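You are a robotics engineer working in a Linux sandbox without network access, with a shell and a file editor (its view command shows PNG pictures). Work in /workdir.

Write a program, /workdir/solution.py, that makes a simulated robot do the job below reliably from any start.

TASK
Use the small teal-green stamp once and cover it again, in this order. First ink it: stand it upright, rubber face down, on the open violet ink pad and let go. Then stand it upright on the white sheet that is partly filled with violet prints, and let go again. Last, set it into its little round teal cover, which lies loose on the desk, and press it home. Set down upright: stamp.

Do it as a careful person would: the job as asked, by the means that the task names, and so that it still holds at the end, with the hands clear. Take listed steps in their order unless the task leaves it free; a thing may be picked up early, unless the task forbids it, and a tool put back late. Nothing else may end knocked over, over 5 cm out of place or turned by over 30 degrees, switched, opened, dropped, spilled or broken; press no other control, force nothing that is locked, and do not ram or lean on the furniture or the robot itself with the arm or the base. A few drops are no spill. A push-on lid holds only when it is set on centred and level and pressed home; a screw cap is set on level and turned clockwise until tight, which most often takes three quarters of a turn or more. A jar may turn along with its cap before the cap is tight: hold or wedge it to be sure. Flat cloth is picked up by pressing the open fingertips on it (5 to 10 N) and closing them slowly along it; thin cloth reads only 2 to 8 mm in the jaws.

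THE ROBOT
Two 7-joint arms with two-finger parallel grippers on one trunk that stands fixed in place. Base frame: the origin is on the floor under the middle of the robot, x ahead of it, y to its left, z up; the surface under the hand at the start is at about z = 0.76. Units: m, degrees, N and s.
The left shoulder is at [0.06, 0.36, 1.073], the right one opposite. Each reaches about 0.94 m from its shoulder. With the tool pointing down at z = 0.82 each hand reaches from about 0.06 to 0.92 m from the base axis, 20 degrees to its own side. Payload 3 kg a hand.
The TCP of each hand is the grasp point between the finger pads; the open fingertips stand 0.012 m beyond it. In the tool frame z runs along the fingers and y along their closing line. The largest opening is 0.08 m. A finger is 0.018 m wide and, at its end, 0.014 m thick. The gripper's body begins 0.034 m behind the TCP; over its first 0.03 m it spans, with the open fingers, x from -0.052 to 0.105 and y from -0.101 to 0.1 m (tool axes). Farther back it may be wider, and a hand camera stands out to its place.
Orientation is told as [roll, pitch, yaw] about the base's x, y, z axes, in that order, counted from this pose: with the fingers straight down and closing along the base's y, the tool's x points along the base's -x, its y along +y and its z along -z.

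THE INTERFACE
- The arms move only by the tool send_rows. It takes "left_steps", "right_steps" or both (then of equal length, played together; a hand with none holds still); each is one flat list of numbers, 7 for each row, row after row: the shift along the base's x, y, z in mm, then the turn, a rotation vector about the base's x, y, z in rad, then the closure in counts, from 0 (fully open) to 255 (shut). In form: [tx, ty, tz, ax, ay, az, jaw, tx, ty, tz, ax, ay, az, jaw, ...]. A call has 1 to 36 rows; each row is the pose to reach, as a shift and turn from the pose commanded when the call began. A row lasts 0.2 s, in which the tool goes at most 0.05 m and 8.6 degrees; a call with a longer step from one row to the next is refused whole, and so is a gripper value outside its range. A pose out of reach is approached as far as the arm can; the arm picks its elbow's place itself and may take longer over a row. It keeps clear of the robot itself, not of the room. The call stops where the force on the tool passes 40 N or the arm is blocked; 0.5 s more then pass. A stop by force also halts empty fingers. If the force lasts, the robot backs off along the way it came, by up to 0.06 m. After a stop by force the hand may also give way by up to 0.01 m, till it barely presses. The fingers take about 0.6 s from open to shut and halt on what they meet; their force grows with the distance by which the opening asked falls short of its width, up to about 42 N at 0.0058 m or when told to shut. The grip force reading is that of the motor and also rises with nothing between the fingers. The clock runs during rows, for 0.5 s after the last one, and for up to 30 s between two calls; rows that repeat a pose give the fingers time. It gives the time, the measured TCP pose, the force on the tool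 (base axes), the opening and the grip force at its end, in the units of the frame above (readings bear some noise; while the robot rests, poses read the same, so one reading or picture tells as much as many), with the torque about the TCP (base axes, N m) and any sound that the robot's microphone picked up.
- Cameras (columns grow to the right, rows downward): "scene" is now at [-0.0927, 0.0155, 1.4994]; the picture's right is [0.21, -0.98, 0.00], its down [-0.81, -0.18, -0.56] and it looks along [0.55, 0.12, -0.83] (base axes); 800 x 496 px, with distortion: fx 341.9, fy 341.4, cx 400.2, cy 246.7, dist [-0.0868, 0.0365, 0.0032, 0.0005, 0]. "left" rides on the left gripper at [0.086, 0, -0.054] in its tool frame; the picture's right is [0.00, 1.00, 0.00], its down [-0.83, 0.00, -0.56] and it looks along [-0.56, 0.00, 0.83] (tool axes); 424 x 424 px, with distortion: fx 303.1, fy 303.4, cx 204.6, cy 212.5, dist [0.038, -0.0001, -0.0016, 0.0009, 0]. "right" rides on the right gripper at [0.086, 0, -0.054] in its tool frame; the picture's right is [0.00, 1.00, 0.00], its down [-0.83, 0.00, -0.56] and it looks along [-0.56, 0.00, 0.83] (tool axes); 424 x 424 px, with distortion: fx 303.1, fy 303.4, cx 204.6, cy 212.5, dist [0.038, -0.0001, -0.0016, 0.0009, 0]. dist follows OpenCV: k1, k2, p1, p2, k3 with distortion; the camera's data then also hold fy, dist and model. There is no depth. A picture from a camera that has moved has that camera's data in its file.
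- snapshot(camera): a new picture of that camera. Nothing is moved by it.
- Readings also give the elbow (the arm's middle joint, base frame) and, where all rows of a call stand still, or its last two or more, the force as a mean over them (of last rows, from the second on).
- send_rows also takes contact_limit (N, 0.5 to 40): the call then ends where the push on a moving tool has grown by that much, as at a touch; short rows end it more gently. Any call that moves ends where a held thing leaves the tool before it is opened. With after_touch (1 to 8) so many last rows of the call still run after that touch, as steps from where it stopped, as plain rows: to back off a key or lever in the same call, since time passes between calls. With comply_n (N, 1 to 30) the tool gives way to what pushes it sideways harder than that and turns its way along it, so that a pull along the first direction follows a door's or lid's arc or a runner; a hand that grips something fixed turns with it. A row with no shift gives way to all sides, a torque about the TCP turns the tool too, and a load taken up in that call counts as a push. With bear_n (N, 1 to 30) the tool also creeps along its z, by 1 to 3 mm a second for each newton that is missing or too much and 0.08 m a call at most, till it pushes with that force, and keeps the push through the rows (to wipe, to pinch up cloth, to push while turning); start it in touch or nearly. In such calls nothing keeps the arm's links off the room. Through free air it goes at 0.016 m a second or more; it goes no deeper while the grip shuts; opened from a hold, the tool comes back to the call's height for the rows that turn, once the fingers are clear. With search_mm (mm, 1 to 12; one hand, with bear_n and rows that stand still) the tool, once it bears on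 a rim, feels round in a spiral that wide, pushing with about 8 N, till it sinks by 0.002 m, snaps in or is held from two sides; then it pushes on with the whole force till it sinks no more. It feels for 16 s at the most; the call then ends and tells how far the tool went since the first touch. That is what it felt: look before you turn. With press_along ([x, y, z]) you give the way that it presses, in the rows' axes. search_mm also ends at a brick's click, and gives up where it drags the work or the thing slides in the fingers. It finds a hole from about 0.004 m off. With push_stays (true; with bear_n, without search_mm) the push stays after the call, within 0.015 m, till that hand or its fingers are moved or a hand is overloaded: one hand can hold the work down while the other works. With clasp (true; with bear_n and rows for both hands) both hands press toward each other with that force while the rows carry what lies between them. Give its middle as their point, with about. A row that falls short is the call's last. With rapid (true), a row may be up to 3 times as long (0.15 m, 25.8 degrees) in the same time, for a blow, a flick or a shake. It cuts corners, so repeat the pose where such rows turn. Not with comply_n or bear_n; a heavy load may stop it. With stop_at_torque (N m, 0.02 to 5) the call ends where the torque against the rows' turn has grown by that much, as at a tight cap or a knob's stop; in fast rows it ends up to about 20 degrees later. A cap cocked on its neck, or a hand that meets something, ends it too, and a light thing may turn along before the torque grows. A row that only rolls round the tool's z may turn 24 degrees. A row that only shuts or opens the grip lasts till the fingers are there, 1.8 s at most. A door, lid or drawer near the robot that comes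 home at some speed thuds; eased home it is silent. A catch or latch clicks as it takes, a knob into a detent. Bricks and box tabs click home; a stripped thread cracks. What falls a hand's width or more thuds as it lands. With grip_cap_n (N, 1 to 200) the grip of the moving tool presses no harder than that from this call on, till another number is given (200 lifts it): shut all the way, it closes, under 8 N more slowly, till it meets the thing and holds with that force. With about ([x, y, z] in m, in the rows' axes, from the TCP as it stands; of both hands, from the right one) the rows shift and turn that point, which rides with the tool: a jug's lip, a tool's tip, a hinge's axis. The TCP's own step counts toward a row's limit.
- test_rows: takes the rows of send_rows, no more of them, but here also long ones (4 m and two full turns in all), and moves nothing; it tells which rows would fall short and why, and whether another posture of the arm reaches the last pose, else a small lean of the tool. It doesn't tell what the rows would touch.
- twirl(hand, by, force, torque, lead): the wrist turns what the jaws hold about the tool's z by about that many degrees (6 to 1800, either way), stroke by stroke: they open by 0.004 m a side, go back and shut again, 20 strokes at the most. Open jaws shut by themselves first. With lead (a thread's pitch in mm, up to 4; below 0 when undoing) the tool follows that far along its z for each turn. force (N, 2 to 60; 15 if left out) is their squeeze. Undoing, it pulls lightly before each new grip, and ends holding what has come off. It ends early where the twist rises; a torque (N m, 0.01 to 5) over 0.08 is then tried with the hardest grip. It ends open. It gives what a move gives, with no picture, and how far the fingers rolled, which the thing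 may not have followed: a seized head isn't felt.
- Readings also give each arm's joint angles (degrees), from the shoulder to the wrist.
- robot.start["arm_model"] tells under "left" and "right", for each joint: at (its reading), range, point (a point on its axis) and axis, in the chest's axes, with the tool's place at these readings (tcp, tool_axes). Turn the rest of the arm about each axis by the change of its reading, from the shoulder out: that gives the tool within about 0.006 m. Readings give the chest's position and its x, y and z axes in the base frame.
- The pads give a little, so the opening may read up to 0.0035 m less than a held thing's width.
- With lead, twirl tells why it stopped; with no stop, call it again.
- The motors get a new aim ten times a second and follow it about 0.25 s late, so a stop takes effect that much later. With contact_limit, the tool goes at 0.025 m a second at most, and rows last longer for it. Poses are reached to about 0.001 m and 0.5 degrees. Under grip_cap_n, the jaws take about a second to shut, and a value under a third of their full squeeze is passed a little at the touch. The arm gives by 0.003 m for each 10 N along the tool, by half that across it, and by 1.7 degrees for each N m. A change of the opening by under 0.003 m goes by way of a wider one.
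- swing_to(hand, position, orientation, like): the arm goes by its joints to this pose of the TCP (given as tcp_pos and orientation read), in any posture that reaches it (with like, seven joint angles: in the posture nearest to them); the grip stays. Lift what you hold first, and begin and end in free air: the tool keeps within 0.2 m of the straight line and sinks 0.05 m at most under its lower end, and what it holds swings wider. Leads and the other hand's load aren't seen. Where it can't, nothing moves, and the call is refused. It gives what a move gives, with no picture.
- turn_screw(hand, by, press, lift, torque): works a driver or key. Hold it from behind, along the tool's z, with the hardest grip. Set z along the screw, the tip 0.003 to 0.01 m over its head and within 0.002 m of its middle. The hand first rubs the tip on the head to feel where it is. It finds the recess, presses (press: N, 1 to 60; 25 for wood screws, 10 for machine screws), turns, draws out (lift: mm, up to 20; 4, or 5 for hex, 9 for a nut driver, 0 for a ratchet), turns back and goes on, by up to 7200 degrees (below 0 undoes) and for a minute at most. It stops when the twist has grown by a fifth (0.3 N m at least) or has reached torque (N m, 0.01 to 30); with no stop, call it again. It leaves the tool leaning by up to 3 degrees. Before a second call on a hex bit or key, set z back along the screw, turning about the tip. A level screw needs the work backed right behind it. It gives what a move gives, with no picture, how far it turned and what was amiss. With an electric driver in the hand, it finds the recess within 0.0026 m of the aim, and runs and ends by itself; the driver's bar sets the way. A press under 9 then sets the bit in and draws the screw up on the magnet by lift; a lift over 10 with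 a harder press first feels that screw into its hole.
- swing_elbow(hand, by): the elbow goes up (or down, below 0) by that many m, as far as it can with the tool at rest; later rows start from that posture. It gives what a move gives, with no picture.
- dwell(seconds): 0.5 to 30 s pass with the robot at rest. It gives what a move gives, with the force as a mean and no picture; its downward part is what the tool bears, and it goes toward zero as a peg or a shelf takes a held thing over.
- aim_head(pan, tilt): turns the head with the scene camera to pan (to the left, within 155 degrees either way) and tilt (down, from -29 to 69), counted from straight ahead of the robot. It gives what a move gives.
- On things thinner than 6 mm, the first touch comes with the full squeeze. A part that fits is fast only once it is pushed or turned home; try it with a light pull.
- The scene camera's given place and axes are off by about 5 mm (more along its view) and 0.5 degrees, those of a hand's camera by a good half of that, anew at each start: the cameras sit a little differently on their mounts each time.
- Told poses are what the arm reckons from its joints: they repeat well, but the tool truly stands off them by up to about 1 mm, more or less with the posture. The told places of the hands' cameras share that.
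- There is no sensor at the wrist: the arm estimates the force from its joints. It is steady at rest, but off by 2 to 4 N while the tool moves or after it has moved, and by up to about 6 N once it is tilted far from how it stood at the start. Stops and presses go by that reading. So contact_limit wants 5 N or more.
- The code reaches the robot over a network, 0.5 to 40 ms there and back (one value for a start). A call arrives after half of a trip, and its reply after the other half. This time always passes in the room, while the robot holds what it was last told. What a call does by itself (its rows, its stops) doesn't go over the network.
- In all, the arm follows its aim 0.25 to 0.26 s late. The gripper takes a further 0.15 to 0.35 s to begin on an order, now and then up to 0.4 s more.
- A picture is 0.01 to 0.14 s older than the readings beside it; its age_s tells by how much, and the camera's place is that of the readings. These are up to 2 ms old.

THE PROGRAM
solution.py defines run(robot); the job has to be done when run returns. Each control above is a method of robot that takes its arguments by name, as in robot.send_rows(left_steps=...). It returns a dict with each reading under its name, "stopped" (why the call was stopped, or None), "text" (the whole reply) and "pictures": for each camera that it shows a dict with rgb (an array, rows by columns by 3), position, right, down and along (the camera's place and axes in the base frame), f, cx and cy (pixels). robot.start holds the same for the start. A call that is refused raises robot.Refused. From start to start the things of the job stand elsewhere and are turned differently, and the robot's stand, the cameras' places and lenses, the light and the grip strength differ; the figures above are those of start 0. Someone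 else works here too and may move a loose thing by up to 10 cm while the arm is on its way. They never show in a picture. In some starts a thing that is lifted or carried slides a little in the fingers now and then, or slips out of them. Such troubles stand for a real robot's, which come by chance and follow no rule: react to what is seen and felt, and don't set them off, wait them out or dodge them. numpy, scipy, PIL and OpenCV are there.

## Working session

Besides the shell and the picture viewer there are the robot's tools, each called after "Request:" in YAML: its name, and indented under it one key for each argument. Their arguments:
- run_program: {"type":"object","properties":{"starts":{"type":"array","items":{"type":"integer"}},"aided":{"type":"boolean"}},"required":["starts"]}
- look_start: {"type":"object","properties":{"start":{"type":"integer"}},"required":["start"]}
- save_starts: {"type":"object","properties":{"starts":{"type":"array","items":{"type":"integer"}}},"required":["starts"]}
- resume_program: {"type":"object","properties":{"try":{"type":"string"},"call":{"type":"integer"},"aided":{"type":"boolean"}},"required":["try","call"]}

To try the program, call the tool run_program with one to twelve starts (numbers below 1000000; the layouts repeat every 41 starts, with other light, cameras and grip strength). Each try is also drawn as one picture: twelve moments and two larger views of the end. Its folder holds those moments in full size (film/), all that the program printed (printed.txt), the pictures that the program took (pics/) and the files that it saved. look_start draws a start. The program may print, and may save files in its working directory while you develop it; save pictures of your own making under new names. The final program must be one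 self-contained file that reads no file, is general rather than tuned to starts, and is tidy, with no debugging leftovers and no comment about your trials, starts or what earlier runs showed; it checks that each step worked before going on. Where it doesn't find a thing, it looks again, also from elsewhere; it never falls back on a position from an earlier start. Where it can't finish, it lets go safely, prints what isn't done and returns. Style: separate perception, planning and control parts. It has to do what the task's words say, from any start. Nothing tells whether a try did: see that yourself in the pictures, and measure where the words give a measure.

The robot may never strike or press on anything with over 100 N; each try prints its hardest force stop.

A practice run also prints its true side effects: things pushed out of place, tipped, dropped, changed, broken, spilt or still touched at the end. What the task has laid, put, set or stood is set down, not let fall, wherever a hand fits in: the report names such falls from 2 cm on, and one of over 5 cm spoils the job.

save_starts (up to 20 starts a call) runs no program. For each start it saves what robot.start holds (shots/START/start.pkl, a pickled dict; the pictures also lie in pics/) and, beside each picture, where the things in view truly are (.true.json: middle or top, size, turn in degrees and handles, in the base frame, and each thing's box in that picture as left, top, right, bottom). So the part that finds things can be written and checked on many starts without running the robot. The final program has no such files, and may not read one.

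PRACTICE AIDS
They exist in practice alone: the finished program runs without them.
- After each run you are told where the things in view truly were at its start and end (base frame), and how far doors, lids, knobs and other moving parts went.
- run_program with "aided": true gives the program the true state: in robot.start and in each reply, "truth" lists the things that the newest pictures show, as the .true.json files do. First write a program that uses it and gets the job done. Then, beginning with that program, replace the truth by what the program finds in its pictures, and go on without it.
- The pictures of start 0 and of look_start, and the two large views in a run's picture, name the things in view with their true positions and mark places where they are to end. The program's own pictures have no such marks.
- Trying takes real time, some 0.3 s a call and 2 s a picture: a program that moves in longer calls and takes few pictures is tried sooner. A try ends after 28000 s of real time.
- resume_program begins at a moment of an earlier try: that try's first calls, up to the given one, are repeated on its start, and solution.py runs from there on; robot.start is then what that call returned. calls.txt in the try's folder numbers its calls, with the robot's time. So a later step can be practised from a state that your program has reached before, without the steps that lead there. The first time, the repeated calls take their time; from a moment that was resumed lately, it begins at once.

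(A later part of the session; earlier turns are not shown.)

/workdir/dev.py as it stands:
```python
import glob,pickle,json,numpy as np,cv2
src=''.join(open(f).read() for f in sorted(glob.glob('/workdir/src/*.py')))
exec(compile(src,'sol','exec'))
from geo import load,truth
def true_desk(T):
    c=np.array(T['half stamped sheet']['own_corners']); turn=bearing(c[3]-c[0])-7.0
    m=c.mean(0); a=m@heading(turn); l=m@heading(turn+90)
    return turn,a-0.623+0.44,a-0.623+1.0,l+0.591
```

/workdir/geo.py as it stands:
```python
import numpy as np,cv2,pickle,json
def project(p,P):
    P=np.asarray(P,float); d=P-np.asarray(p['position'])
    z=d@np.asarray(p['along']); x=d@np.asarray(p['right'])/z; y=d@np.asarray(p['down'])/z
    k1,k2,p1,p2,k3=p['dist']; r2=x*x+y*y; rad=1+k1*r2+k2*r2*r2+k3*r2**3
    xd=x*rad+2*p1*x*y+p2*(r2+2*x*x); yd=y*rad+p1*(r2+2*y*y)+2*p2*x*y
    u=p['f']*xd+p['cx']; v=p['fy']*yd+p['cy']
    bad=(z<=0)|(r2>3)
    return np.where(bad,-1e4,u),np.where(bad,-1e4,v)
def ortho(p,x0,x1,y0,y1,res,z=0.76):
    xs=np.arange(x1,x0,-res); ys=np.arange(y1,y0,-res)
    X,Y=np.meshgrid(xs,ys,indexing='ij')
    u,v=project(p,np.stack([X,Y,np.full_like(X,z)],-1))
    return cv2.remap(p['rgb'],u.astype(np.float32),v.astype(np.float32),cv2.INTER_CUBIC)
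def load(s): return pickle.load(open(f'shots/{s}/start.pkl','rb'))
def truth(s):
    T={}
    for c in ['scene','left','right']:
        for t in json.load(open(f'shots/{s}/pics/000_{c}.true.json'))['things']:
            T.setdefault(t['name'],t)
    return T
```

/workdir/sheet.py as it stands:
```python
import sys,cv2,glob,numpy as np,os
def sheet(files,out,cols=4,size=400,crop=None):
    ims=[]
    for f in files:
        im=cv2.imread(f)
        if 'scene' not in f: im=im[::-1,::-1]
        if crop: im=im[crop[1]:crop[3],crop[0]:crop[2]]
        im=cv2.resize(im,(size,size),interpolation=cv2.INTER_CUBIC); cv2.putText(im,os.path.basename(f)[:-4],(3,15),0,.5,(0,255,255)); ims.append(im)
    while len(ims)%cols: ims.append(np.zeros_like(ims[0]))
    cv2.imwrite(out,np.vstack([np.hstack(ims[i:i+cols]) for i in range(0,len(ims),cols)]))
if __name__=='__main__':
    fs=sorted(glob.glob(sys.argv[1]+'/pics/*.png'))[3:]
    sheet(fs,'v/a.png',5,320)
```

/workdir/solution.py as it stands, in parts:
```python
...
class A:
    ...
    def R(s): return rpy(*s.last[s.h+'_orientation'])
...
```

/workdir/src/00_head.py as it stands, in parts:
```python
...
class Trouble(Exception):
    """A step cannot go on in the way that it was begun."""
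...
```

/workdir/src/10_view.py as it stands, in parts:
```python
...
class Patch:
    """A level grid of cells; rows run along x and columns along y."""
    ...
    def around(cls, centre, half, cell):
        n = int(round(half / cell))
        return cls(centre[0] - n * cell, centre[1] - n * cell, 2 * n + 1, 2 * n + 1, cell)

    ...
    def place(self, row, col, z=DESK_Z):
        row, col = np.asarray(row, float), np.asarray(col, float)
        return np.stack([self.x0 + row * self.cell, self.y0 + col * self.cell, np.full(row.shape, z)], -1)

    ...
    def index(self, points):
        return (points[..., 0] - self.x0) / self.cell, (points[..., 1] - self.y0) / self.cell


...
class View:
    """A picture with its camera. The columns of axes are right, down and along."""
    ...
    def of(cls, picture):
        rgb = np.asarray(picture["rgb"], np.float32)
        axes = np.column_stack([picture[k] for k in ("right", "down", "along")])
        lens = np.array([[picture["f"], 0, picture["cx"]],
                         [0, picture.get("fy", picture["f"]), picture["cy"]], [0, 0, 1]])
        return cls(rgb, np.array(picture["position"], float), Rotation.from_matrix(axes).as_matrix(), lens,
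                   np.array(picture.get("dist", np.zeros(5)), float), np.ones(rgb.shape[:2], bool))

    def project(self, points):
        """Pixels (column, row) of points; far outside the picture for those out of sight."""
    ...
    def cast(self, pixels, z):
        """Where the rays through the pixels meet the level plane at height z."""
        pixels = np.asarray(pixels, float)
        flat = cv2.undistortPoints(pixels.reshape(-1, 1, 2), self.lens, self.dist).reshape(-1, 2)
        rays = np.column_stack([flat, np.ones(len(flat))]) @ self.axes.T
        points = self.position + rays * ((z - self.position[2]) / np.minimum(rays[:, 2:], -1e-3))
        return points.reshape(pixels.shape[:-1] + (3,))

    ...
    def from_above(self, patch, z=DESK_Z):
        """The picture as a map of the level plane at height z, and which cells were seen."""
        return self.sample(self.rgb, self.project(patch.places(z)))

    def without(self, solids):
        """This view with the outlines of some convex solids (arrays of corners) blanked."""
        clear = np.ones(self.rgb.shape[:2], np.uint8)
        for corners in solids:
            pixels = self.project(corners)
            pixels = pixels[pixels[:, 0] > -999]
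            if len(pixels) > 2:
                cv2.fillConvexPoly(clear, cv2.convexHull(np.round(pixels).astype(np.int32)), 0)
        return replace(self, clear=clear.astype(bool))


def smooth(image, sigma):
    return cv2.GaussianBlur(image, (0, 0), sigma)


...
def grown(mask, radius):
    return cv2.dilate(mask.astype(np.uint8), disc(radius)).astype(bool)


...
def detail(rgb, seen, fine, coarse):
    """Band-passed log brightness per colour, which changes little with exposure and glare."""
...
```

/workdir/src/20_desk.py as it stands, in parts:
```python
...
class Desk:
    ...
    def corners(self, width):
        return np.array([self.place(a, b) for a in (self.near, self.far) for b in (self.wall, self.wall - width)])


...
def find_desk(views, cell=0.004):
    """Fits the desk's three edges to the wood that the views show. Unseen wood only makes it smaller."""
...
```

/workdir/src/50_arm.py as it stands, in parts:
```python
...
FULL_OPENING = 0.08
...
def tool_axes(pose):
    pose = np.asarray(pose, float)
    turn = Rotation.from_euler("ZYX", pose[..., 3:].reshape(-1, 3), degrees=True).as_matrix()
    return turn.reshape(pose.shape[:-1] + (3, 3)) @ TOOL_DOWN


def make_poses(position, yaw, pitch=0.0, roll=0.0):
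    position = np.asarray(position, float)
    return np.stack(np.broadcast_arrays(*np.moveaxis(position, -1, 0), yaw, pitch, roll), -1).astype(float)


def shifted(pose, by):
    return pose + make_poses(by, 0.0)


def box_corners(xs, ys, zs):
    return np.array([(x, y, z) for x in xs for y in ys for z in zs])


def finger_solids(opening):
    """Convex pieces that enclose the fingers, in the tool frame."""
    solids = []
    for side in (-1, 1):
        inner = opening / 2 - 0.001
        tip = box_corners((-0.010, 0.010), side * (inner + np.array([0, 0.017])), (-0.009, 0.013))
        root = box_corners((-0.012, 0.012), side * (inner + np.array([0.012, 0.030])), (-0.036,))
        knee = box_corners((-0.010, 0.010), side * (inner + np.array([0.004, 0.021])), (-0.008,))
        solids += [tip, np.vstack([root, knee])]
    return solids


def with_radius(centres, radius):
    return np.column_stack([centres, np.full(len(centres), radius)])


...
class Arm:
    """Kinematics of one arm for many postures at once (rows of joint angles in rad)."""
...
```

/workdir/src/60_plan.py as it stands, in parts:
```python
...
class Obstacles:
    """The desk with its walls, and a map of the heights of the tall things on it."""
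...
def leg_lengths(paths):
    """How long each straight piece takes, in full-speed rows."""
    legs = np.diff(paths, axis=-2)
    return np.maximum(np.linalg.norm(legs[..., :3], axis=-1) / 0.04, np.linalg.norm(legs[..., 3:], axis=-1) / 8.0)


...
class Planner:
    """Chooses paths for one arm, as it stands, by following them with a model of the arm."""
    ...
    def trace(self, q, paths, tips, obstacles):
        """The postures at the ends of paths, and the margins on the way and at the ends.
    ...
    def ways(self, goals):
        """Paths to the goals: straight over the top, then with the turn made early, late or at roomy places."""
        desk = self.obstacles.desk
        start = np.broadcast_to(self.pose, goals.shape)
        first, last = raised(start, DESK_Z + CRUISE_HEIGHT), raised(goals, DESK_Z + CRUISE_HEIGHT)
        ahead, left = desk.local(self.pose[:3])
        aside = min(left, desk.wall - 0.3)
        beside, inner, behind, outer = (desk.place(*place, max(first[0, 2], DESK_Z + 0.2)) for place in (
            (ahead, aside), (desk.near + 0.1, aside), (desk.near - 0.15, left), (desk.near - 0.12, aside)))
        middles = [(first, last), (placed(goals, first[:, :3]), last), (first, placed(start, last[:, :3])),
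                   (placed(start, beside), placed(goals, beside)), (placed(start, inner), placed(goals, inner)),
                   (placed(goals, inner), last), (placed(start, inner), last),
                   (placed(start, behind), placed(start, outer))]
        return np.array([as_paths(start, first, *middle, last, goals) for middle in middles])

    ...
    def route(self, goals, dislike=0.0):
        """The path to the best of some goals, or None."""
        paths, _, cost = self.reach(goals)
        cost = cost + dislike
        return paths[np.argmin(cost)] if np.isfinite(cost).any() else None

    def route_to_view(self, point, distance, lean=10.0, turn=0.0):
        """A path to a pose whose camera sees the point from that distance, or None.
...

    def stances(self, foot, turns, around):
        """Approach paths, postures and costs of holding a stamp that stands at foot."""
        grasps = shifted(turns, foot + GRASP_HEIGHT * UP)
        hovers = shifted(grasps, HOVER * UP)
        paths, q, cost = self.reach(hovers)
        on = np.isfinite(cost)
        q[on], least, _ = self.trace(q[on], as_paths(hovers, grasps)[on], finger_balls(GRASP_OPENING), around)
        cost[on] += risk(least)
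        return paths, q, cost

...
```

```bash
cd /workdir && df -h . | tail -1 && python3 - <<'E'
s=open('src/60_plan.py').read()
s=s.replace('''        beside, inner, behind, outer = (desk.place(*place, max(first[0, 2], DESK_Z + 0.2)) for place in (
            (ahead, aside), (desk.near + 0.1, aside), (desk.near - 0.15, left), (desk.near - 0.12, aside)))''','''        beside, inner, behind, outer = (desk.place(a, b, max(first[0, 2], DESK_Z + height)) for a, b, height in (
            (ahead, aside, 0.2), (desk.near + 0.1, aside, 0.2),
            (desk.near - 0.12, left, 0.34), (desk.near - 0.09, aside, 0.34)))''')
s=s.replace('''    def stances(self''','''    def route_to_rest(self, outward):
        """A path to a high pose in front of the shoulder, as nearly that far to the arm's own side as it can be."""
        offs = np.arange(0.0, 0.36, 0.07)
        places = self.arm.shoulder + [0.36, 0, 0.03] + np.outer(self.arm.side * (outward - offs), [0, 1, 0])
        return self.route(make_poses(places, 0.0), 150 * offs)

    def stances(self''')
open('src/60_plan.py','w').write(s)
s=open('src/10_view.py').read()
s=s.replace('''    def without(self, solids):''','''    def corrected(self, correction):
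        """This view with its camera shifted and turned (a rotation vector) in the camera's own axes."""
        return replace(self, position=self.position + self.axes @ correction[:3],
                       axes=self.axes @ Rotation.from_rotvec(correction[3:]).as_matrix())

    def without(self, solids):''')
open('src/10_view.py','w').write(s)
E
cat > src/70_hand.py <<'E'
# ----------------------------------------------------------------------------
# Control: the robot's calls
# ----------------------------------------------------------------------------
ROWS_A_CALL = 20
SETTLING_ROWS = 3
GRIP_FORCE = 25.0
TOUCH_FORCE = 6.0
CREEP = 0.025               # the pace at which a row is a millimetre long


class Body:
    """The robot with its latest readings."""

    def __init__(self, robot):
        self.robot, self.readings = robot, robot.start

    def act(self, control, **arguments):
        try:
            self.readings = getattr(self.robot, control)(**arguments)
        except self.robot.Refused as refusal:
            raise Trouble(f"the robot refused a move ({refusal})") from refusal
        return self.readings

    def picture(self, camera):
        return View.of(self.robot.snapshot(camera=camera)["pictures"][camera])

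    def heard(self, *sounds):
        lines = self.readings["text"].splitlines()
        return any(line.startswith("heard") and sound in line for line in lines for sound in sounds)


class Hand:
    """One arm with its gripper and camera."""

    def __init__(self, body, name):
        start = body.robot.start
        self.body, self.name = body, name
        self.arm = Arm(start["arm_model"][name], start["chest position"], start["chest axes"])
        self.aim = np.zeros(6)
        self.aim = self.pose
        self.jaws = FULL_OPENING
        told, tool = View.of(start["pictures"][name]), tool_axes(self.pose)
        self.camera_place, self.camera_axes = (told.position - self.pose[:3]) @ tool, tool.T @ told.axes
        self.correction = None

    def reading(self, what):
        return self.body.readings[f"{self.name}_{what}"]

    @property
    def pose(self):
        """The measured pose, with as many whole turns of yaw as the aim has."""
        roll, pitch, yaw = self.reading("orientation")
        return make_poses(self.reading("tcp_pos"), yaw + 360 * round((self.aim[3] - yaw) / 360), pitch, roll)

    def planner(self, obstacles):
        return Planner(self.arm, np.radians(self.reading("joint angles")), self.aim, self.reading("opening"), obstacles)

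    def dress(self, view):
        """A picture of this hand's camera, placed by the measured pose and with the fingers blanked."""
        tcp, tool = self.pose[:3], tool_axes(self.pose)
        view = replace(view, position=tcp + tool @ self.camera_place, axes=tool @ self.camera_axes)
        if self.correction is not None:
            view = view.corrected(self.correction)
        slack = 0.004 if self.correction is None else 0.0
        return view.without([tcp + corners @ tool.T for corners in finger_solids(self.reading("opening"), slack)])

    def look(self):
        return self.dress(self.body.picture(self.name))

    def play(self, poses, **options):
        """Sends poses as rows. Tells why they were cut short, or None."""
        counts = float(np.clip(255 * (1 - self.jaws / FULL_OPENING), 0, 255))
        for first in range(0, len(poses), ROWS_A_CALL):
            part = np.array(poses[first:first + ROWS_A_CALL])
            turns = Rotation.from_matrix(tool_axes(part) @ tool_axes(self.aim).T).as_rotvec()
            rows = np.column_stack([1000 * (part[:, :3] - self.aim[:3]), turns, np.full(len(part), counts)])
            stopped = self.body.act("send_rows", **{f"{self.name}_steps": rows.ravel().tolist()}, **options)["stopped"]
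            self.aim = part[np.argmin(np.abs(part - self.pose).sum(1))] if stopped else part[-1]
            if stopped:
                self.aim = self.pose
                return stopped
        return None

    def move(self, path, pace=1.0, settle=SETTLING_ROWS, **options):
        """Follows a path, halting briefly at its corners. Tells why it was cut short, or None."""
        poses, last = [], self.aim
        for goal in np.reshape(path, (-1, 6)):
            count = int(np.ceil(leg_lengths(np.array([last, goal]))[0] / pace - 1e-3))
            if count:
                poses += [*np.linspace(last, goal, count + 1)[1:], goal]
            last = goal
        return self.play(poses + [last] * settle, **options)

    def travel(self, path, pace=1.0):
        """Follows a path through free air, and makes sure of having got there."""
        if path is None:
            raise Trouble(f"the {self.name} arm has no clear way")
        stopped = self.move(path, pace)
        if stopped:
            raise Trouble(f"the {self.name} arm was {stopped}")
        if np.linalg.norm((self.pose - self.aim)[:3]) > 0.004:
            self.aim = self.pose
            raise Trouble(f"the {self.name} arm fell short")

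    def open(self, width):
        self.jaws = width
        self.play([self.aim] * 5)

    def grip(self):
        """Shuts the jaws gently and tells the width of what they hold."""
        self.jaws = 0.0
        self.play([self.aim] * 7, grip_cap_n=GRIP_FORCE)
        return self.reading("opening")

    def touch_down(self, depth):
        """Creeps down until it feels something; False if there was nothing within that depth."""
        return bool(self.move(shifted(self.aim, -depth * UP), CREEP, settle=0, contact_limit=TOUCH_FORCE))

    def raise_elbow(self):
        self.body.act("swing_elbow", hand=self.name, by=0.2)
        self.aim = self.pose


E
python3 - <<'E'
s=open('/workdir/src/50_arm.py').read()
i=s.index('def finger_solids'); j=s.index('def with_radius')
s=s[:i]+'''def finger_solids(opening, slack=0.0):
    """Convex pieces that enclose the fingers, in the tool frame."""
    solids = []
    for side in (-1, 1):
        inner = opening / 2 - 0.001
        tip = box_corners((-0.010, 0.010), side * (inner + np.array([0, 0.017])), (-0.009, 0.013))
        root = box_corners((-0.012, 0.012), side * (inner + np.array([0.012, 0.030])), (-0.036,))
        knee = box_corners((-0.010, 0.010), side * (inner + np.array([0.004, 0.021])), (-0.008,))
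        solids += [tip, np.vstack([root, knee])]
    return [corners + slack * np.sign(corners - corners.mean(0)) for corners in solids]


'''+s[j:]
open('/workdir/src/50_arm.py','w').write(s)
s=open('/workdir/src/70_hand.py').read()
s=s.replace('''            self.aim = part[np.argmin(np.abs(part - self.pose).sum(1))] if stopped else part[-1]
            if stopped:''','''            self.aim = part[-1]
            if stopped:''')
open('/workdir/src/70_hand.py','w').write(s)
E
cat > harness.py <<'E'


# ---- practice only ----
import pickle as _pickle, time as _time, traceback as _traceback
class _Recorder:
    def __init__(s, robot):
        s._r = robot; s.start = robot.start; s.Refused = robot.Refused; s.log = [('start', {}, s._strip(robot.start))]
        s.truth = {}; s._note(robot.start)
    def _strip(s, reply):
        r = dict(reply); r['pictures'] = {c: {k: v for k, v in p.items() if k != 'rgb'} for c, p in reply.get('pictures', {}).items()}
        return r
    def _note(s, reply):
        t = reply.get('truth') or []
        for x in (t['things'] if isinstance(t, dict) else t): s.truth[x['name']] = x
    def __getattr__(s, name):
        f = getattr(s._r, name)
        def call(**k):
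            r = f(**k); s.log.append((name, k, s._strip(r))); s._note(r)
            extra = [x for x in r['text'].split('\n') if x.startswith(('heard', 'stopped')) or 'reach' in x]
            if extra: print('   [%d %s] %s' % (len(s.log) - 1, name, ' | '.join(x[:110] for x in extra)))
            return r
        return call
_run = run
def run(robot):
    rec = _Recorder(robot); t = _time.process_time()
    try: _run(rec)
    except Exception: print(_traceback.format_exc())
    finally:
        print('calls', len(rec.log), 'pictures', sum(n == 'snapshot' for n, _, _ in rec.log), 'cpu %.1f' % (_time.process_time() - t))
        _pickle.dump(rec.log, open('log.pkl', 'wb'))
E
cat > e2.py <<'E'
def run(robot):
    body=Body(robot); L,R=Hand(body,'left'),Hand(body,'right')
    views=[View.of(robot.start['pictures']['scene'])]+[h.dress(View.of(robot.start['pictures'][h.name])) for h in (L,R)]
    desk=find_desk(views); ob=Obstacles(desk); print(desk)
    R.travel(R.planner(ob).route_to_rest(0.14))
    L.travel(L.planner(ob).route_to_rest(-0.14)); print(L.reading('joint angles')); L.raise_elbow(); print(L.reading('joint angles'),body.readings['text'].split('\n')[0])
    def go(path):
        P=L.planner(ob); q=P.trace(P.joints,path[None],P.fingers,ob)[0][0]
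        L.travel(path); print(path[-1].round(3),(np.degrees(q)-L.reading('joint angles')).round(1)); L.look()
    for k in range(5):
        go(L.planner(ob).route_to_view(desk.place(desk.near+0.25,desk.wall-0.18-0.11*k),0.42))
    body.picture('scene')
    c=np.array(robot.truth['half stamped sheet']['centre'])
    for dist,lean,turn in ((0.26,10,-45),(0.15,34,-45),(0.15,34,45),(0.26,22,45)):
        go(L.planner(ob).route_to_view(c,dist,lean,turn))
    for n in ('violet ink pad','cover of the teal stamp','teal smile stamp'):
        if n in robot.truth:
            p=L.planner(ob).route_to_view(np.array(robot.truth[n]['centre']),0.2,22)
            if p is not None: go(p)
E
cat > build.sh <<'E'
#!/bin/bash
cd /workdir
if [ "$1" = final ]; then cat src/*.py > solution.py
elif [ -n "$1" ]; then cat src/*.py $1 harness.py > solution.py
else cat src/*.py harness.py > solution.py; fi
python3 -m py_compile solution.py && wc -l solution.py
E
chmod +x build.sh; ./build.sh e2.py; python3 t4.py 17 59
```

```text
/dev/vda        252G  1.7G   80G   2% /
807 solution.py
17  (-8 0 40) (-17 24 40) (-26 12 40) (-33 12 40) (-40 0 40) 0.4s | p0 y75>75 z0.82 m40 40 c20 0.4s | p0 y75>75 z0.82 m40 40 c10 0.5s | p0 y75>75 z0.82 m40 40 c10 0.5s 
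59  (-8 12 33) (-17 12 35) (-26 12 40) (-33 12 40) (-40 0 40) 0.4s | p44 y-60>-120 z0.82 m7 17 c123 1.1s | p0 y60>15 z0.82 m40 40 c37 0.6s | p-18 y15>15 z0.82 m40 40 c21 0.8s 
```

Request:
run_program:
  starts: [0,17,3,26]
  aided: true

```text
start 0: the program ran to its end; ended at 37 s after 28 calls; force stops 0; side effects: none; picture: runs/010_start0/film.png
truly, at the start (base frame, m): teal smile stamp middle [0.795, 0.075, 0.78], turned -137.0 degrees; violet ink pad middle [0.493, 0.129, 0.766], turned -41.0 degrees; half stamped sheet middle [0.623, -0.191, 0.76], its own corners [[0.463, -0.105, 0.76], [0.489, -0.314, 0.76], [0.784, -0.277, 0.76], [0.758, -0.069, 0.761]], 100% lying open; cover of the teal stamp middle [0.561, 0.018, 0.763], turned 39.0 degrees; pink wink stamp middle [0.638, -0.065, 0.782], turned -50.0 degrees; cream heart stamp middle [0.671, -0.059, 0.782], turned -100.0 degrees; cover of the pink stamp middle [0.638, -0.065, 0.763], turned -50.0 degrees; cover of the cream stamp middle [0.671, -0.059, 0.763], turned -100.0 degrees; lid of the violet ink pad middle [0.7, 0.2, 0.766], turned -90.0 degrees
truly, at the end (base frame, m): teal smile stamp middle [0.795, 0.075, 0.78], turned -137.0 degrees; violet ink pad middle [0.493, 0.129, 0.766], turned -41.0 degrees; half stamped sheet middle [0.623, -0.191, 0.76], its own corners [[0.463, -0.105, 0.76], [0.489, -0.314, 0.76], [0.784, -0.277, 0.76], [0.758, -0.069, 0.761]], 100% lying open; cover of the teal stamp middle [0.561, 0.018, 0.763], turned 39.0 degrees; lid of the violet ink pad middle [0.7, 0.2, 0.766], turned -90.0 degrees; cream heart stamp middle [0.671, -0.059, 0.782], turned -100.0 degrees; pink wink stamp middle [0.638, -0.065, 0.782], turned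 -50.0 degrees; lid of the red ink pad middle [0.54, -0.73, 0.77], turned -86.0 degrees; red ink pad middle [0.54, -0.728, 0.766], turned -86.0 degrees
Desk(turn=-0.5, near=np.float64(0.44101607177104496), far=np.float64(1.006998605109862), wall=np.float64(0.4026869007961629))
[9.5, -30.7, 10.4, 143.6, 5.8, 66.7, 16.2]
   [3 swing_elbow] left hand out of reach, approached as far as the arm can: row 1
[9.5, -30.7, 10.4, 143.6, 5.8, 66.7, 16.2] time: 5.7
[  0.677   0.22    1.089 -12.769  24.      0.   ] [ 0.1  0.3  0.  -0.6 -0.1  0.7  0. ]
[  0.677   0.113   1.089 -21.851  24.      0.   ] [-0.1  0.3  0.2 -0.4 -0.3  0.3  0. ]
[  0.618   0.039   1.079 -29.939  12.      0.   ] [-0.1 -0.1  0.1  0.3 -0.1 -0.2  0.1]
[  0.623  -0.063   1.079 -36.92   12.      0.   ] [-0.   0.1  0.2 -0.4 -0.2  0.4 -0.1]
[  0.58   -0.122   1.054 -42.842   0.      0.   ] [ 0.1  0.1  0.1  0.  -0.1 -0.1  0.3]
[  0.623  -0.166   0.93  -89.386  12.      0.   ] [-0.2 -0.2  0.5  0.5 -0.4 -0.1  0.1]
[  0.623  -0.193   0.83  -89.386   0.      0.   ] [-0.4  0.1  0.7 -0.1 -0.5  0.2  0.2]
[ 0.625 -0.191  0.83   0.614  0.     0.   ] [-0.5 -0.1  0.8  0.2 -0.8 -0.1  0.3]
[ 0.598 -0.191  0.93   0.614 12.     0.   ] [-0.1 -0.5  0.2  1.  -0.2 -0.5  0.2]
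[  0.491   0.13    0.881 -28.087  12.      0.   ] [ 2.8  0.  -2.9 -0.1  0.9  0.1 -0.8]
[ 5.5900e-01  1.9000e-02  8.7800e-01 -3.4324e+01  1.2000e+01  0.0000e+00] [ 0.   0.   0.  -0.1 -0.3  0.2  0.1]
[  0.771   0.084   0.892 -21.199   0.      0.   ] [-0.1 -0.   0.1  0.1 -0.1  0.1  0.2]
calls 29 pictures 13 cpu 1.1

start 17: the program ran to its end; ended at 42 s after 29 calls; force stops 0; side effects: none; picture: runs/010_start17/film.png
truly, at the start (base frame, m): teal smile stamp middle [0.591, 0.332, 0.78], turned -90.0 degrees; violet ink pad middle [0.489, 0.193, 0.766], turned 52.0 degrees; half stamped sheet middle [0.623, -0.141, 0.76], its own corners [[0.463, -0.055, 0.76], [0.489, -0.264, 0.76], [0.784, -0.227, 0.76], [0.758, -0.019, 0.761]], 100% lying open; cover of the teal stamp middle [0.59, 0.173, 0.763], turned -72.0 degrees; pink wink stamp middle [0.638, -0.015, 0.782], turned -50.0 degrees; cream heart stamp middle [0.671, -0.009, 0.782], turned -100.0 degrees; cover of the pink stamp middle [0.638, -0.015, 0.763], turned -50.0 degrees; cover of the cream stamp middle [0.671, -0.009, 0.763], turned -100.0 degrees
truly, at the end (base frame, m): teal smile stamp middle [0.591, 0.332, 0.78], turned -90.0 degrees; violet ink pad middle [0.489, 0.193, 0.766], turned 52.0 degrees; half stamped sheet middle [0.623, -0.141, 0.76], its own corners [[0.463, -0.055, 0.76], [0.489, -0.264, 0.76], [0.784, -0.227, 0.76], [0.758, -0.019, 0.761]], 100% lying open; cover of the teal stamp middle [0.59, 0.173, 0.763], turned -72.0 degrees; lid of the violet ink pad middle [0.7, 0.25, 0.766], turned -90.0 degrees; pink wink stamp middle [0.638, -0.015, 0.782], turned -50.0 degrees; cream heart stamp middle [0.671, -0.009, 0.782], turned -100.0 degrees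; lid of the red ink pad middle [0.54, -0.68, 0.77], turned -86.0 degrees; red ink pad middle [0.54, -0.678, 0.766], turned -86.0 degrees
Desk(turn=-0.25, near=np.float64(0.44628531812326844), far=np.float64(1.0014041929289923), wall=np.float64(0.45894525628514354))
[-35.4, -46.3, 46.8, 141.6, 32.8, 76.4, -7.5]
   [4 swing_elbow] left hand out of reach, approached as far as the arm can: row 1
[13.4, -30.3, 7.0, 143.6, 3.8, 66.5, 18.1] time: 12.0
[ 0.681  0.278  1.089 -7.514 24.     0.   ] [ 0.4  0.2 -0.5 -0.2  0.3  0.2  0.1]
[  0.681   0.171   1.089 -16.943  24.      0.   ] [-0.   0.  -0.  -0.1  0.   0.1  0.1]
[  0.62    0.092   1.079 -25.532  12.      0.   ] [ 0.1  0.1 -0.2 -0.3  0.1  0.2  0.1]
[ 6.2500e-01 -8.0000e-03  1.0790e+00 -3.3061e+01  1.2000e+01  0.0000e+00] [-0.1  0.  -0.  -0.1 -0.   0.1 -0.1]
[  0.581  -0.069   1.054 -39.504   0.      0.   ] [ 0.  -0.  -0.1  0.1 -0.  -0.   0.1]
[  0.622  -0.117   0.93  -86.66   12.      0.   ] [-0.  -0.1 -0.   0.2 -0.2 -0.2  0.1]
[  0.623  -0.143   0.83  -86.66    0.      0.   ] [-0.   0.2  0.2 -0.4 -0.   0.3 -0. ]
[ 0.625 -0.141  0.83   3.34   0.     0.   ] [-0.   0.   0.  -0.1 -0.1  0.   0.3]
[ 0.599 -0.142  0.93   3.34  12.     0.   ] [-0.1 -0.3  0.   0.6  0.1 -0.6  0.1]
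[  0.487   0.194   0.881 -21.265  12.      0.   ] [ 0.2  0.  -0.3 -0.1  0.2  0.1 -0.4]
[  0.588   0.174   0.878 -19.431  12.      0.   ] [ 0.   0.  -0.2 -0.   0.4  0.  -0.3]
[  0.59    0.334   0.895 -48.018  12.      0.   ] [ 0.1  0.1 -0.2 -0.1  0.3 -0.1 -0.3]
calls 30 pictures 13 cpu 1.2

start 3: the program ran to its end; ended at 43 s after 28 calls; force stops 0; side effects: none; picture: runs/010_start3/film.png
truly, at the start (base frame, m): teal smile stamp middle [0.217, 0.698, 0.78], turned 28.0 degrees; violet ink pad middle [0.551, 0.643, 0.766], turned -59.0 degrees; half stamped sheet middle [0.576, 0.377, 0.76], its own corners [[0.402, 0.324, 0.76], [0.567, 0.195, 0.76], [0.75, 0.429, 0.76], [0.584, 0.558, 0.761]], 100% lying open; cover of the teal stamp middle [0.695, 0.637, 0.763], turned -75.0 degrees; lid of the violet ink pad middle [0.353, 0.707, 0.766], turned -45.0 degrees
truly, at the end (base frame, m): teal smile stamp middle [0.217, 0.698, 0.78], turned 28.0 degrees; violet ink pad middle [0.551, 0.643, 0.766], turned -59.0 degrees; half stamped sheet middle [0.576, 0.377, 0.76], its own corners [[0.402, 0.324, 0.76], [0.567, 0.195, 0.76], [0.75, 0.429, 0.76], [0.584, 0.558, 0.761]], 100% lying open; cover of the teal stamp middle [0.695, 0.637, 0.763], turned -75.0 degrees; lid of the violet ink pad middle [0.353, 0.707, 0.766], turned -45.0 degrees; pink wink stamp middle [0.497, 0.476, 0.782], turned -5.0 degrees; cream heart stamp middle [0.516, 0.504, 0.782], turned -55.0 degrees; cover of the pink stamp middle [0.497, 0.476, 0.763], turned -5.0 degrees
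Desk(turn=44.5, near=np.float64(0.4896099785717199), far=np.float64(1.0461427878696508), wall=np.float64(0.45108062539153465))
[-43.2, -52.9, 51.4, 140.7, 39.1, 81.2, -13.1]
   [3 swing_elbow] left hand out of reach, approached as far as the arm can: row 1
[-3.7, -32.5, 22.1, 143.3, 12.5, 67.8, 10.4] time: 9.9
[ 0.327  0.699  1.089 51.719 24.     0.   ] [-1.7  0.   1.7 -0.1 -0.  -0.   0.1]
[ 0.402  0.623  1.089 37.616 24.     0.   ] [-0.2  0.   0.2 -0.  -0.   0.   0. ]
[ 0.477  0.548  1.089 24.29  24.     0.   ] [-0.2 -0.1  0.2 -0.  -0.2 -0.1  0. ]
[ 0.553  0.473  1.089 12.887 24.     0.   ] [-0.2 -0.1  0.2  0.1 -0.2 -0.2  0. ]
[ 0.63   0.397  1.089  3.709 24.     0.   ] [-0.2  0.1  0.2 -0.1 -0.3  0.1  0.1]
[  0.584   0.369   0.932 -43.105  24.      0.   ] [-0.3 -0.   0.4 -0.1 -0.3  0.2  0.5]
[  0.578   0.376   0.83  -43.105   0.      0.   ] [ 2.4 -0.3 -2.2  0.2  1.9 -0.2 -1.3]
[ 0.577  0.379  0.83  46.895  0.     0.   ] [-1.  -0.1  0.9  0.1 -0.4 -0.1  0.4]
[ 0.559  0.359  0.93  46.895 12.     0.   ] [-0.4  0.   0.4  0.  -0.   0.   0.2]
[ 0.549  0.642  0.881 29.957 12.     0.   ] [-0.4 -0.1  0.4  0.  -0.3 -0.   0.1]
[ 0.671  0.627  0.875 23.569  0.     0.   ] [ 0.1  0.   0.  -0.1 -0.4  0.1  0.5]
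[ 0.219  0.672  0.892 95.07   0.     0.   ] [ 0.2 -0.1 -0.3 -0.1 -0.3  0.2  0.1]
calls 29 pictures 13 cpu 1.4

start 26: the program ran to its end; ended at 37 s after 26 calls; force stops 0; side effects: none; picture: runs/010_start26/film.png
truly, at the start (base frame, m): teal smile stamp middle [0.624, 0.191, 0.78], turned 104.0 degrees; violet ink pad middle [0.582, 0.056, 0.766], turned 157.0 degrees; half stamped sheet middle [0.673, -0.141, 0.76], its own corners [[0.513, -0.055, 0.76], [0.539, -0.264, 0.76], [0.834, -0.227, 0.76], [0.808, -0.019, 0.761]], 100% lying open; cover of the teal stamp middle [0.89, -0.133, 0.763], turned 140.0 degrees; lid of the violet ink pad middle [0.75, 0.25, 0.766], turned -90.0 degrees; pink wink stamp middle [0.688, -0.015, 0.782], turned -50.0 degrees; cover of the pink stamp middle [0.688, -0.015, 0.763], turned -50.0 degrees; cream heart stamp middle [0.721, -0.009, 0.782], turned -100.0 degrees; cover of the cream stamp middle [0.721, -0.009, 0.763], turned -100.0 degrees
truly, at the end (base frame, m): teal smile stamp middle [0.624, 0.191, 0.78], turned 104.0 degrees; violet ink pad middle [0.582, 0.056, 0.766], turned 157.0 degrees; half stamped sheet middle [0.673, -0.141, 0.76], its own corners [[0.513, -0.055, 0.76], [0.539, -0.264, 0.76], [0.834, -0.227, 0.76], [0.808, -0.019, 0.761]], 100% lying open; cover of the teal stamp middle [0.89, -0.133, 0.763], turned 140.0 degrees; lid of the violet ink pad middle [0.75, 0.25, 0.766], turned -90.0 degrees; pink wink stamp middle [0.688, -0.015, 0.782], turned -50.0 degrees; cream heart stamp middle [0.721, -0.009, 0.782], turned -100.0 degrees; cover of the pink stamp middle [0.688, -0.015, 0.763], turned -50.0 degrees; lid of the red ink pad middle [0.59, -0.68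, 0.77], turned -86.0 degrees; red ink pad middle [0.59, -0.678, 0.766], turned -86.0 degrees
Desk(turn=0.5, near=np.float64(0.494215259235156), far=np.float64(1.0534116423902395), wall=np.float64(0.4429913632276788))
[10.1, -30.5, 9.8, 143.6, 5.4, 66.7, 16.4]
   [3 swing_elbow] left hand out of reach, approached as far as the arm can: row 1
[10.1, -30.5, 9.8, 143.6, 5.4, 66.7, 16.4] time: 5.9
[ 0.726  0.272  1.089 -7.554 24.     0.   ] [-0.1 -0.2  0.1  0.4 -0.2  0.  -0.2]
[  0.662   0.183   1.079 -16.358  12.      0.   ] [-0.   0.1 -0.1 -0.2 -0.   0.4 -0. ]
[  0.667   0.084   1.079 -24.417  12.      0.   ] [-0.   0.1  0.1 -0.3 -0.2  0.4  0. ]
[ 6.730e-01 -1.600e-02  1.079e+00 -3.155e+01  1.200e+01  0.000e+00] [-0.   0.4  0.2 -0.9 -0.2  0.8 -0.2]
[  0.628  -0.079   1.054 -37.724   0.      0.   ] [-0.2 -0.1  0.2  0.1 -0.  -0.   0. ]
[  0.677  -0.117   0.93  -99.256  12.      0.   ] [-0.2  0.   0.4  0.  -0.4  0.1  0.1]
[  0.673  -0.143   0.83  -84.256   0.      0.   ] [-0.2 -0.   0.3  0.  -0.6  0.1  0.3]
[ 0.675 -0.141  0.83   5.744  0.     0.   ] [-0.5 -0.2  0.9  0.5 -0.7 -0.2  0.2]
[ 0.65  -0.15   0.93  20.744 12.     0.   ] [-0.1 -0.5  0.2  0.9 -0.  -0.5  0.1]
[  0.58    0.057   0.881 -30.21   12.      0.   ] [ 1.9 -0.2 -2.1  0.   1.   0.1 -0.5]
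[  0.622   0.192   0.895 -16.672  12.      0.   ] [-0.2  0.   0.1 -0.1  0.   0.2 -0.3]
calls 27 pictures 12 cpu 1.1
```

```bash
cd /workdir && ls runs/010_start0 && python3 sheet.py runs/010_start0
```

```text
calls.txt
film
film.png
log.pkl
pics
printed.txt
solution.py
```

View /workdir/v/a.png

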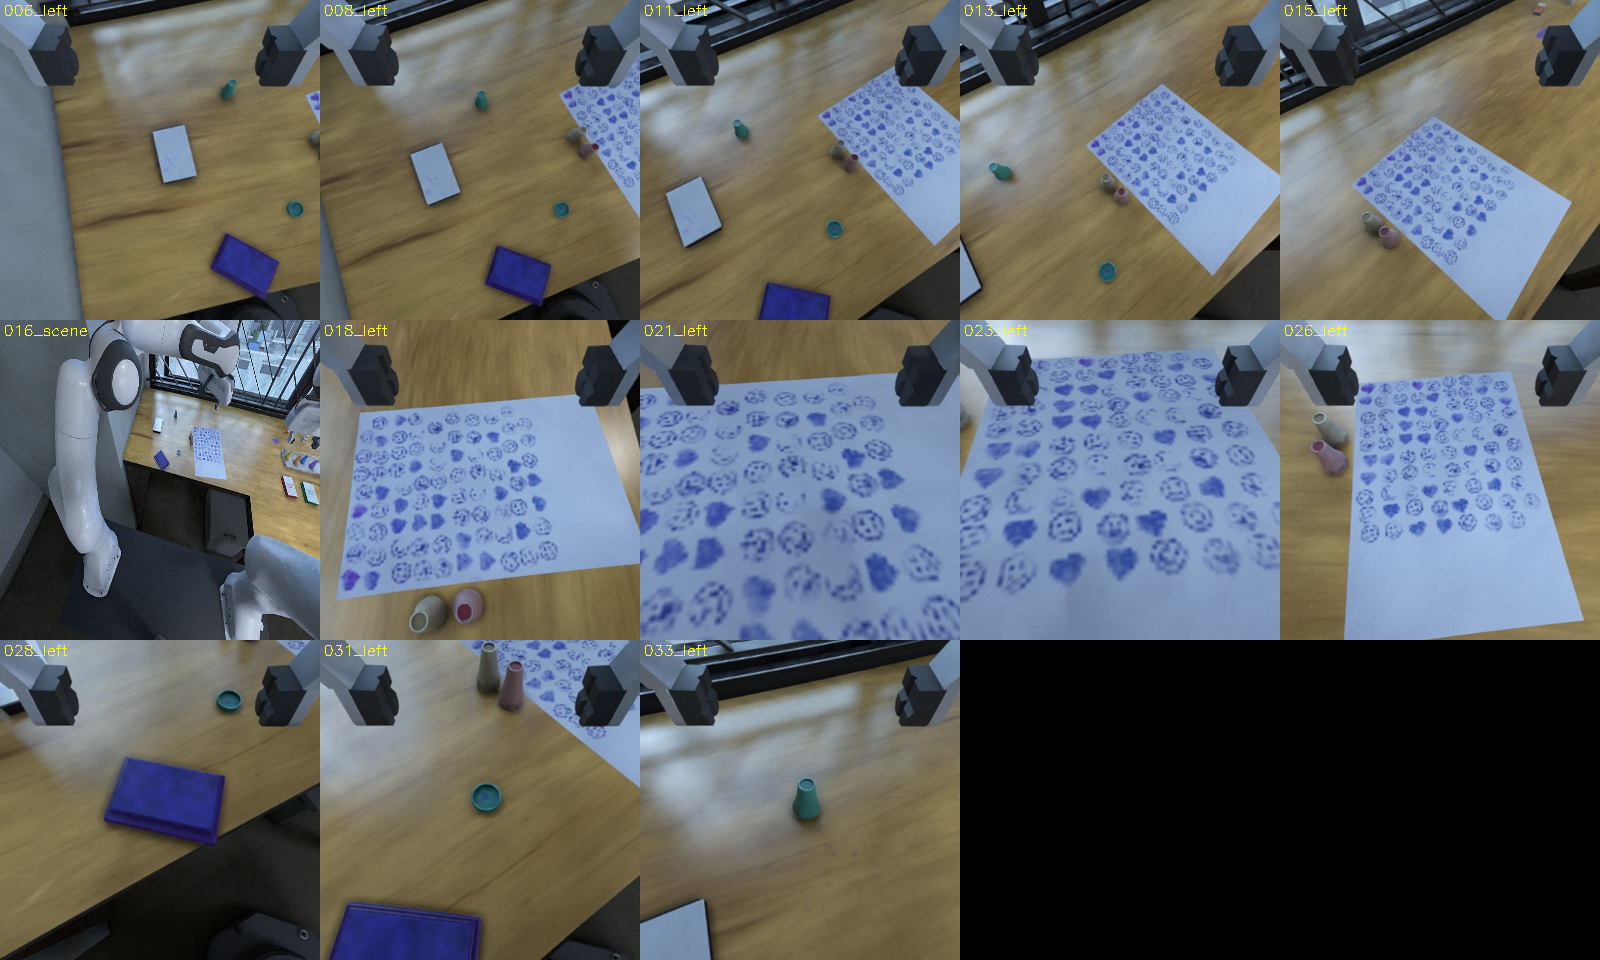

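```bash
cd /workdir && cat >> dev.py <<'E'
np.set_printoptions(precision=3,suppress=True,linewidth=200)
import os
def runlog(d):
    log=pickle.load(open(d+'/log.pkl','rb'))
    fs=sorted(glob.glob(d+'/pics/*.png'),key=lambda f:int(os.path.basename(f).split('_')[0]))
    rest=[f for f in fs if not os.path.basename(f).startswith('000_')]
    for c,p in log[0][2]['pictures'].items(): p['rgb']=cv2.imread(f'{d}/pics/000_{c}.png')[...,::-1].copy()
    for n,k,r in log[1:]:
        for c,p in r['pictures'].items():
            f=rest.pop(0); assert c in f,(f,c); p['rgb']=cv2.imread(f)[...,::-1].copy(); p['file']=f
    return log
class Fake:
    class Refused(Exception): pass
    def __init__(s,start): s.start=start
def things(r):
    t=r.get('truth') or []
    return {x['name']:x for x in (t['things'] if isinstance(t,dict) else t)}
def shots(d,corr=None):
    """[(camera, view, truth, readings, file)] for each snapshot."""
    log=runlog(d); body=Body(Fake(log[0][2])); H={n:Hand(body,n) for n in ('left','right')}; T=things(log[0][2]); out=[]
    for n,c in (corr or {}).items(): H[n].correction=c
    for n,k,r in log[1:]:
        T={**T,**things(r)}
        if n=='snapshot':
            c=k['camera']; v=View.of(r['pictures'][c])
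            out.append((c,H[c].dress(v) if c in H else v,T,body.readings,r['pictures'][c]['file']))
        elif 'left_tcp_pos' in r: body.readings=r
    return out
def save(name,im): cv2.imwrite('/workdir/v/'+name+'.png',np.clip(im,0,255).astype(np.uint8)[...,::-1] if im.ndim==3 else np.clip(im,0,255).astype(np.uint8))
def tile(ims,cols):
    ims=list(ims); h=max(i.shape[0] for i in ims); w=max(i.shape[1] for i in ims)
    ims=[np.pad(i,((0,h-i.shape[0]),(0,w-i.shape[1]),(0,0))) for i in ims]
    while len(ims)%cols: ims.append(np.zeros_like(ims[0]))
    return np.vstack([np.hstack(ims[i:i+cols]) for i in range(0,len(ims),cols)])
ST,CO,PA,SH='teal smile stamp','cover of the teal stamp','violet ink pad','half stamped sheet'
E
cat > src/25_calib.py <<'E'
# ----------------------------------------------------------------------------
# Perception: how a hand's camera really sits on its mount
# ----------------------------------------------------------------------------
def matching_pixels(first, second, patch):
    """Pairs of pixels at which two views show the same spots of the desk's plane."""
    maps, seen = zip(*(view.from_above(patch) for view in (first, second)))
    both = ~grown(~(seen[0] & seen[1]), 6)
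    marks = [detail(m, s, 1.6, 8.0)[..., :2].mean(-1) for m, s in zip(maps, seen)]
    if both.mean() < 0.1:
        return np.zeros((2, 0, 2))
    one, two = (np.clip(128 + 40 * m / m[both].std(), 0, 255).astype(np.uint8) for m in marks)
    spots = cv2.goodFeaturesToTrack(one, 150, 0.08, 10, mask=(~grown(~both, 14)).astype(np.uint8), blockSize=9)
    if spots is None:
        return np.zeros((2, 0, 2))
    there, found, _ = cv2.calcOpticalFlowPyrLK(one, two, spots, None, winSize=(31, 31), maxLevel=2)
    back, _, _ = cv2.calcOpticalFlowPyrLK(two, one, there, None, winSize=(31, 31), maxLevel=2)
    good = (found[:, 0] > 0) & (np.linalg.norm(back - spots, axis=-1)[:, 0] < 0.5)
    return np.array([view.project(patch.place(cells[good, 0, 1], cells[good, 0, 0]))
                     for view, cells in ((first, spots), (second, there))])


def calibrate(views, centre):
    """The camera's correction that makes views of the desk around centre agree, or None."""
    patch = Patch.around(centre, 0.11, 0.0007)
    pairs = [(a, b) for a in range(len(views)) for b in range(a)]
    doubt = np.repeat([0.004, 0.006], 3)
    correction = np.zeros(6)
    for tolerance in (0.001, 0.0003, 0.0002):
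        fixed = [view.corrected(correction) for view in views]
        matches = [(a, b, matching_pixels(fixed[a], fixed[b], patch)) for a, b in pairs]
        matches = [match for match in matches if match[2].shape[1] >= 10]
        if len(matches) < len(views):
            return None

        def gaps(x):
            return np.vstack([views[a].corrected(x).cast(pixels[0], DESK_Z) - views[b].corrected(x).cast(pixels[1], DESK_Z)
                              for a, b, pixels in matches])[:, :2]

        correction = least_squares(lambda x: np.append(gaps(x) / tolerance, x / doubt), correction,
                                   loss="soft_l1", x_scale=doubt).x
    return correction if np.median(np.linalg.norm(gaps(correction), axis=1)) < 0.0008 else None


E
cat > t6.py <<'E'
from dev import *
import time
for d in sorted(glob.glob('runs/010_*')):
    S=[s for s in shots(d) if s[0]=='left']; V=[s[1] for s in S[5:9]]; c=np.array(S[5][2][SH]['centre'])
    t=time.time(); x=calibrate(V,c); print(d,time.time()-t, None if x is None else (x[:3]*1000,np.degrees(x[3:])))
    P=Patch.around(c,0.11,0.0007)
    for vs in (V,[v.corrected(x) for v in V]):
        for a in range(4):
            for b in range(a):
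                m=matching_pixels(vs[a],vs[b],P); g=(vs[a].cast(m[0],.76)-vs[b].cast(m[1],.76))[:,:2]*1000
                print(len(g),np.median(g,0).round(2),'%.2f'%np.median(np.linalg.norm(g-np.median(g,0),axis=1)),end=' | ')
        print()
    for k in range(4):
        y=calibrate([v for i,v in enumerate(V) if i!=k]+[S[3][1]],c); print('   ',y[:3]*1000,np.degrees(y[3:]))
E
python3 t6.py
```

```text
runs/010_start0 0.5903539657592773 (array([ 1.419, -3.019,  2.413]), array([ 0.002,  0.22 , -0.36 ]))
118 [ 0.68 -0.36] 0.81 | 120 [6.26 1.3 ] 0.93 | 103 [5.68 1.72] 0.18 | 149 [5.76 0.94] 0.12 | 116 [5.08 1.25] 0.80 | 118 [-0.58 -0.42] 0.94 | 
113 [ 0.17 -0.03] 0.11 | 121 [ 0.1  -0.07] 0.16 | 95 [-0.06 -0.06] 0.18 | 150 [0.03 0.05] 0.13 | 114 [-0.12  0.07] 0.16 | 119 [-0.08  0.13] 0.07 | 
    [ 1.505 -2.871  2.565] [0.028 0.162 0.029]
    [ 1.848 -2.993  2.705] [0.025 0.124 0.088]
    [ 1.414 -2.916  2.042] [0.031 0.201 0.049]
    [ 1.594 -2.879  2.277] [ 0.055  0.187 -0.05 ]
runs/010_start17 0.6127452850341797 (array([ 1.579, -2.208,  2.472]), array([-0.285, -0.04 , -0.238]))
112 [-0.26 -0.68] 0.59 | 121 [ 3.09 -0.03] 0.69 | 104 [3.32 0.6 ] 0.19 | 150 [ 2.12 -0.35] 0.15 | 117 [2.41 0.25] 0.55 | 119 [-0.96 -0.31] 0.65 | 
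112 [-0.28  0.02] 0.12 | 119 [-0.09  0.16] 0.19 | 96 [0.16 0.1 ] 0.22 | 150 [-0.19 -0.09] 0.13 | 115 [ 0.09 -0.11] 0.21 | 117 [-0.11 -0.24] 0.10 | 
    [ 2.005 -2.154  1.871] [-0.26  -0.169  0.215]
    [ 1.917 -2.186  1.813] [-0.271 -0.151  0.227]
    [ 2.355 -1.901  1.9  ] [-0.245 -0.231  0.191]
    [ 1.983 -2.117  2.205] [-0.208 -0.171  0.133]
runs/010_start26 0.5648660659790039 (array([4.705, 0.226, 2.677]), array([-0.296,  0.045, -0.092]))
120 [-0.38 -1.6 ] 0.25 | 129 [ 3.85 -7.38] 0.24 | 105 [ 4.3  -5.84] 0.17 | 147 [ 4.57 -7.79] 0.13 | 117 [ 4.97 -6.18] 0.25 | 128 [ 0.7  -0.39] 0.19 | 
122 [-0.03  0.13] 0.07 | 132 [0.1  0.05] 0.16 | 105 [ 0.12 -0.08] 0.14 | 150 [-0.09  0.  ] 0.13 | 118 [-0.11 -0.15] 0.15 | 124 [-0.2  -0.04] 0.11 | 
    [4.68  0.148 2.846] [-0.336  0.045  0.342]
    [4.625 0.059 2.643] [-0.332  0.049  0.302]
    [4.616 0.591 2.691] [-0.224  0.048  0.161]
    [4.664 0.458 2.577] [-0.216  0.08   0.044]
runs/010_start3 0.6299991607666016 (array([ 0.247, -2.222,  1.882]), array([-0.095,  0.256,  0.209]))
119 [ 0.55 -0.43] 0.55 | 136 [1.9  3.64] 0.86 | 100 [1.18 3.76] 0.19 | 149 [2.04 2.41] 0.13 | 119 [1.49 2.91] 0.47 | 146 [ 0.13 -1.2 ] 0.78 | 
113 [-0.26 -0.45] 0.18 | 141 [-0.23 -0.05] 0.16 | 99 [-0.05  0.32] 0.23 | 150 [ 0.   -0.27] 0.07 | 117 [0.26 0.13] 0.18 | 146 [ 0.24 -0.25] 0.12 | 
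    [ 0.228 -2.321  1.459] [-0.076  0.299 -0.309]
    [-0.084 -1.996  2.195] [-0.076  0.323 -0.354]
    [ 0.601 -2.299  2.26 ] [-0.144  0.203 -0.207]
    [ 0.199 -2.51   2.479] [-0.175  0.239 -0.042]
```

```bash
cd /workdir && cat > t7.py <<'E'
from dev import *
tiles=[];pts=[]
for s in range(60):
    d=load(s);T=truth(s)
    for c in ('left','right'):
        v=View.of(d['pictures'][c])
        for n in (ST,CO):
            p=v.project(np.array(T[n]['centre']))
            if 20<p[0]<404 and 20<p[1]<300:
                u,w=np.round(p).astype(int); crop=v.rgb[w-20:w+20,u-20:u+20]
                L=np.log(smooth(crop,0.7)+4); gr=L[...,1]-L[...,0]; bg=L[...,2]-L[...,1]
                m=gr>0.6*gr.max()
                pts.append((s,n==CO,np.median(gr[m]),np.median(bg[m]),np.median(crop[...,1][m])))
                t=cv2.resize(crop[::-1,::-1].copy(),(100,100),interpolation=cv2.INTER_CUBIC); cv2.putText(t,str(s),(1,10),0,.35,(255,255,0)); tiles.append(t)
pts=np.array(pts)
for k in (0,1): print(k,np.percentile(pts[pts[:,1]==k,2:],[0,5,50,95,100],axis=0).T)
save('a',tile(tiles,14))
E
python3 t7.py
```

```text
0 [[  0.519   0.575   0.648   0.867   1.113]
 [ -0.192  -0.157  -0.091   0.019   0.046]
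 [ 54.     57.4    77.    118.    142.   ]]
1 [[  0.286   0.331   0.633   0.889   1.01 ]
 [ -0.074  -0.011   0.067   0.141   0.172]
 [ 29.     42.     79.    122.    143.   ]]
```

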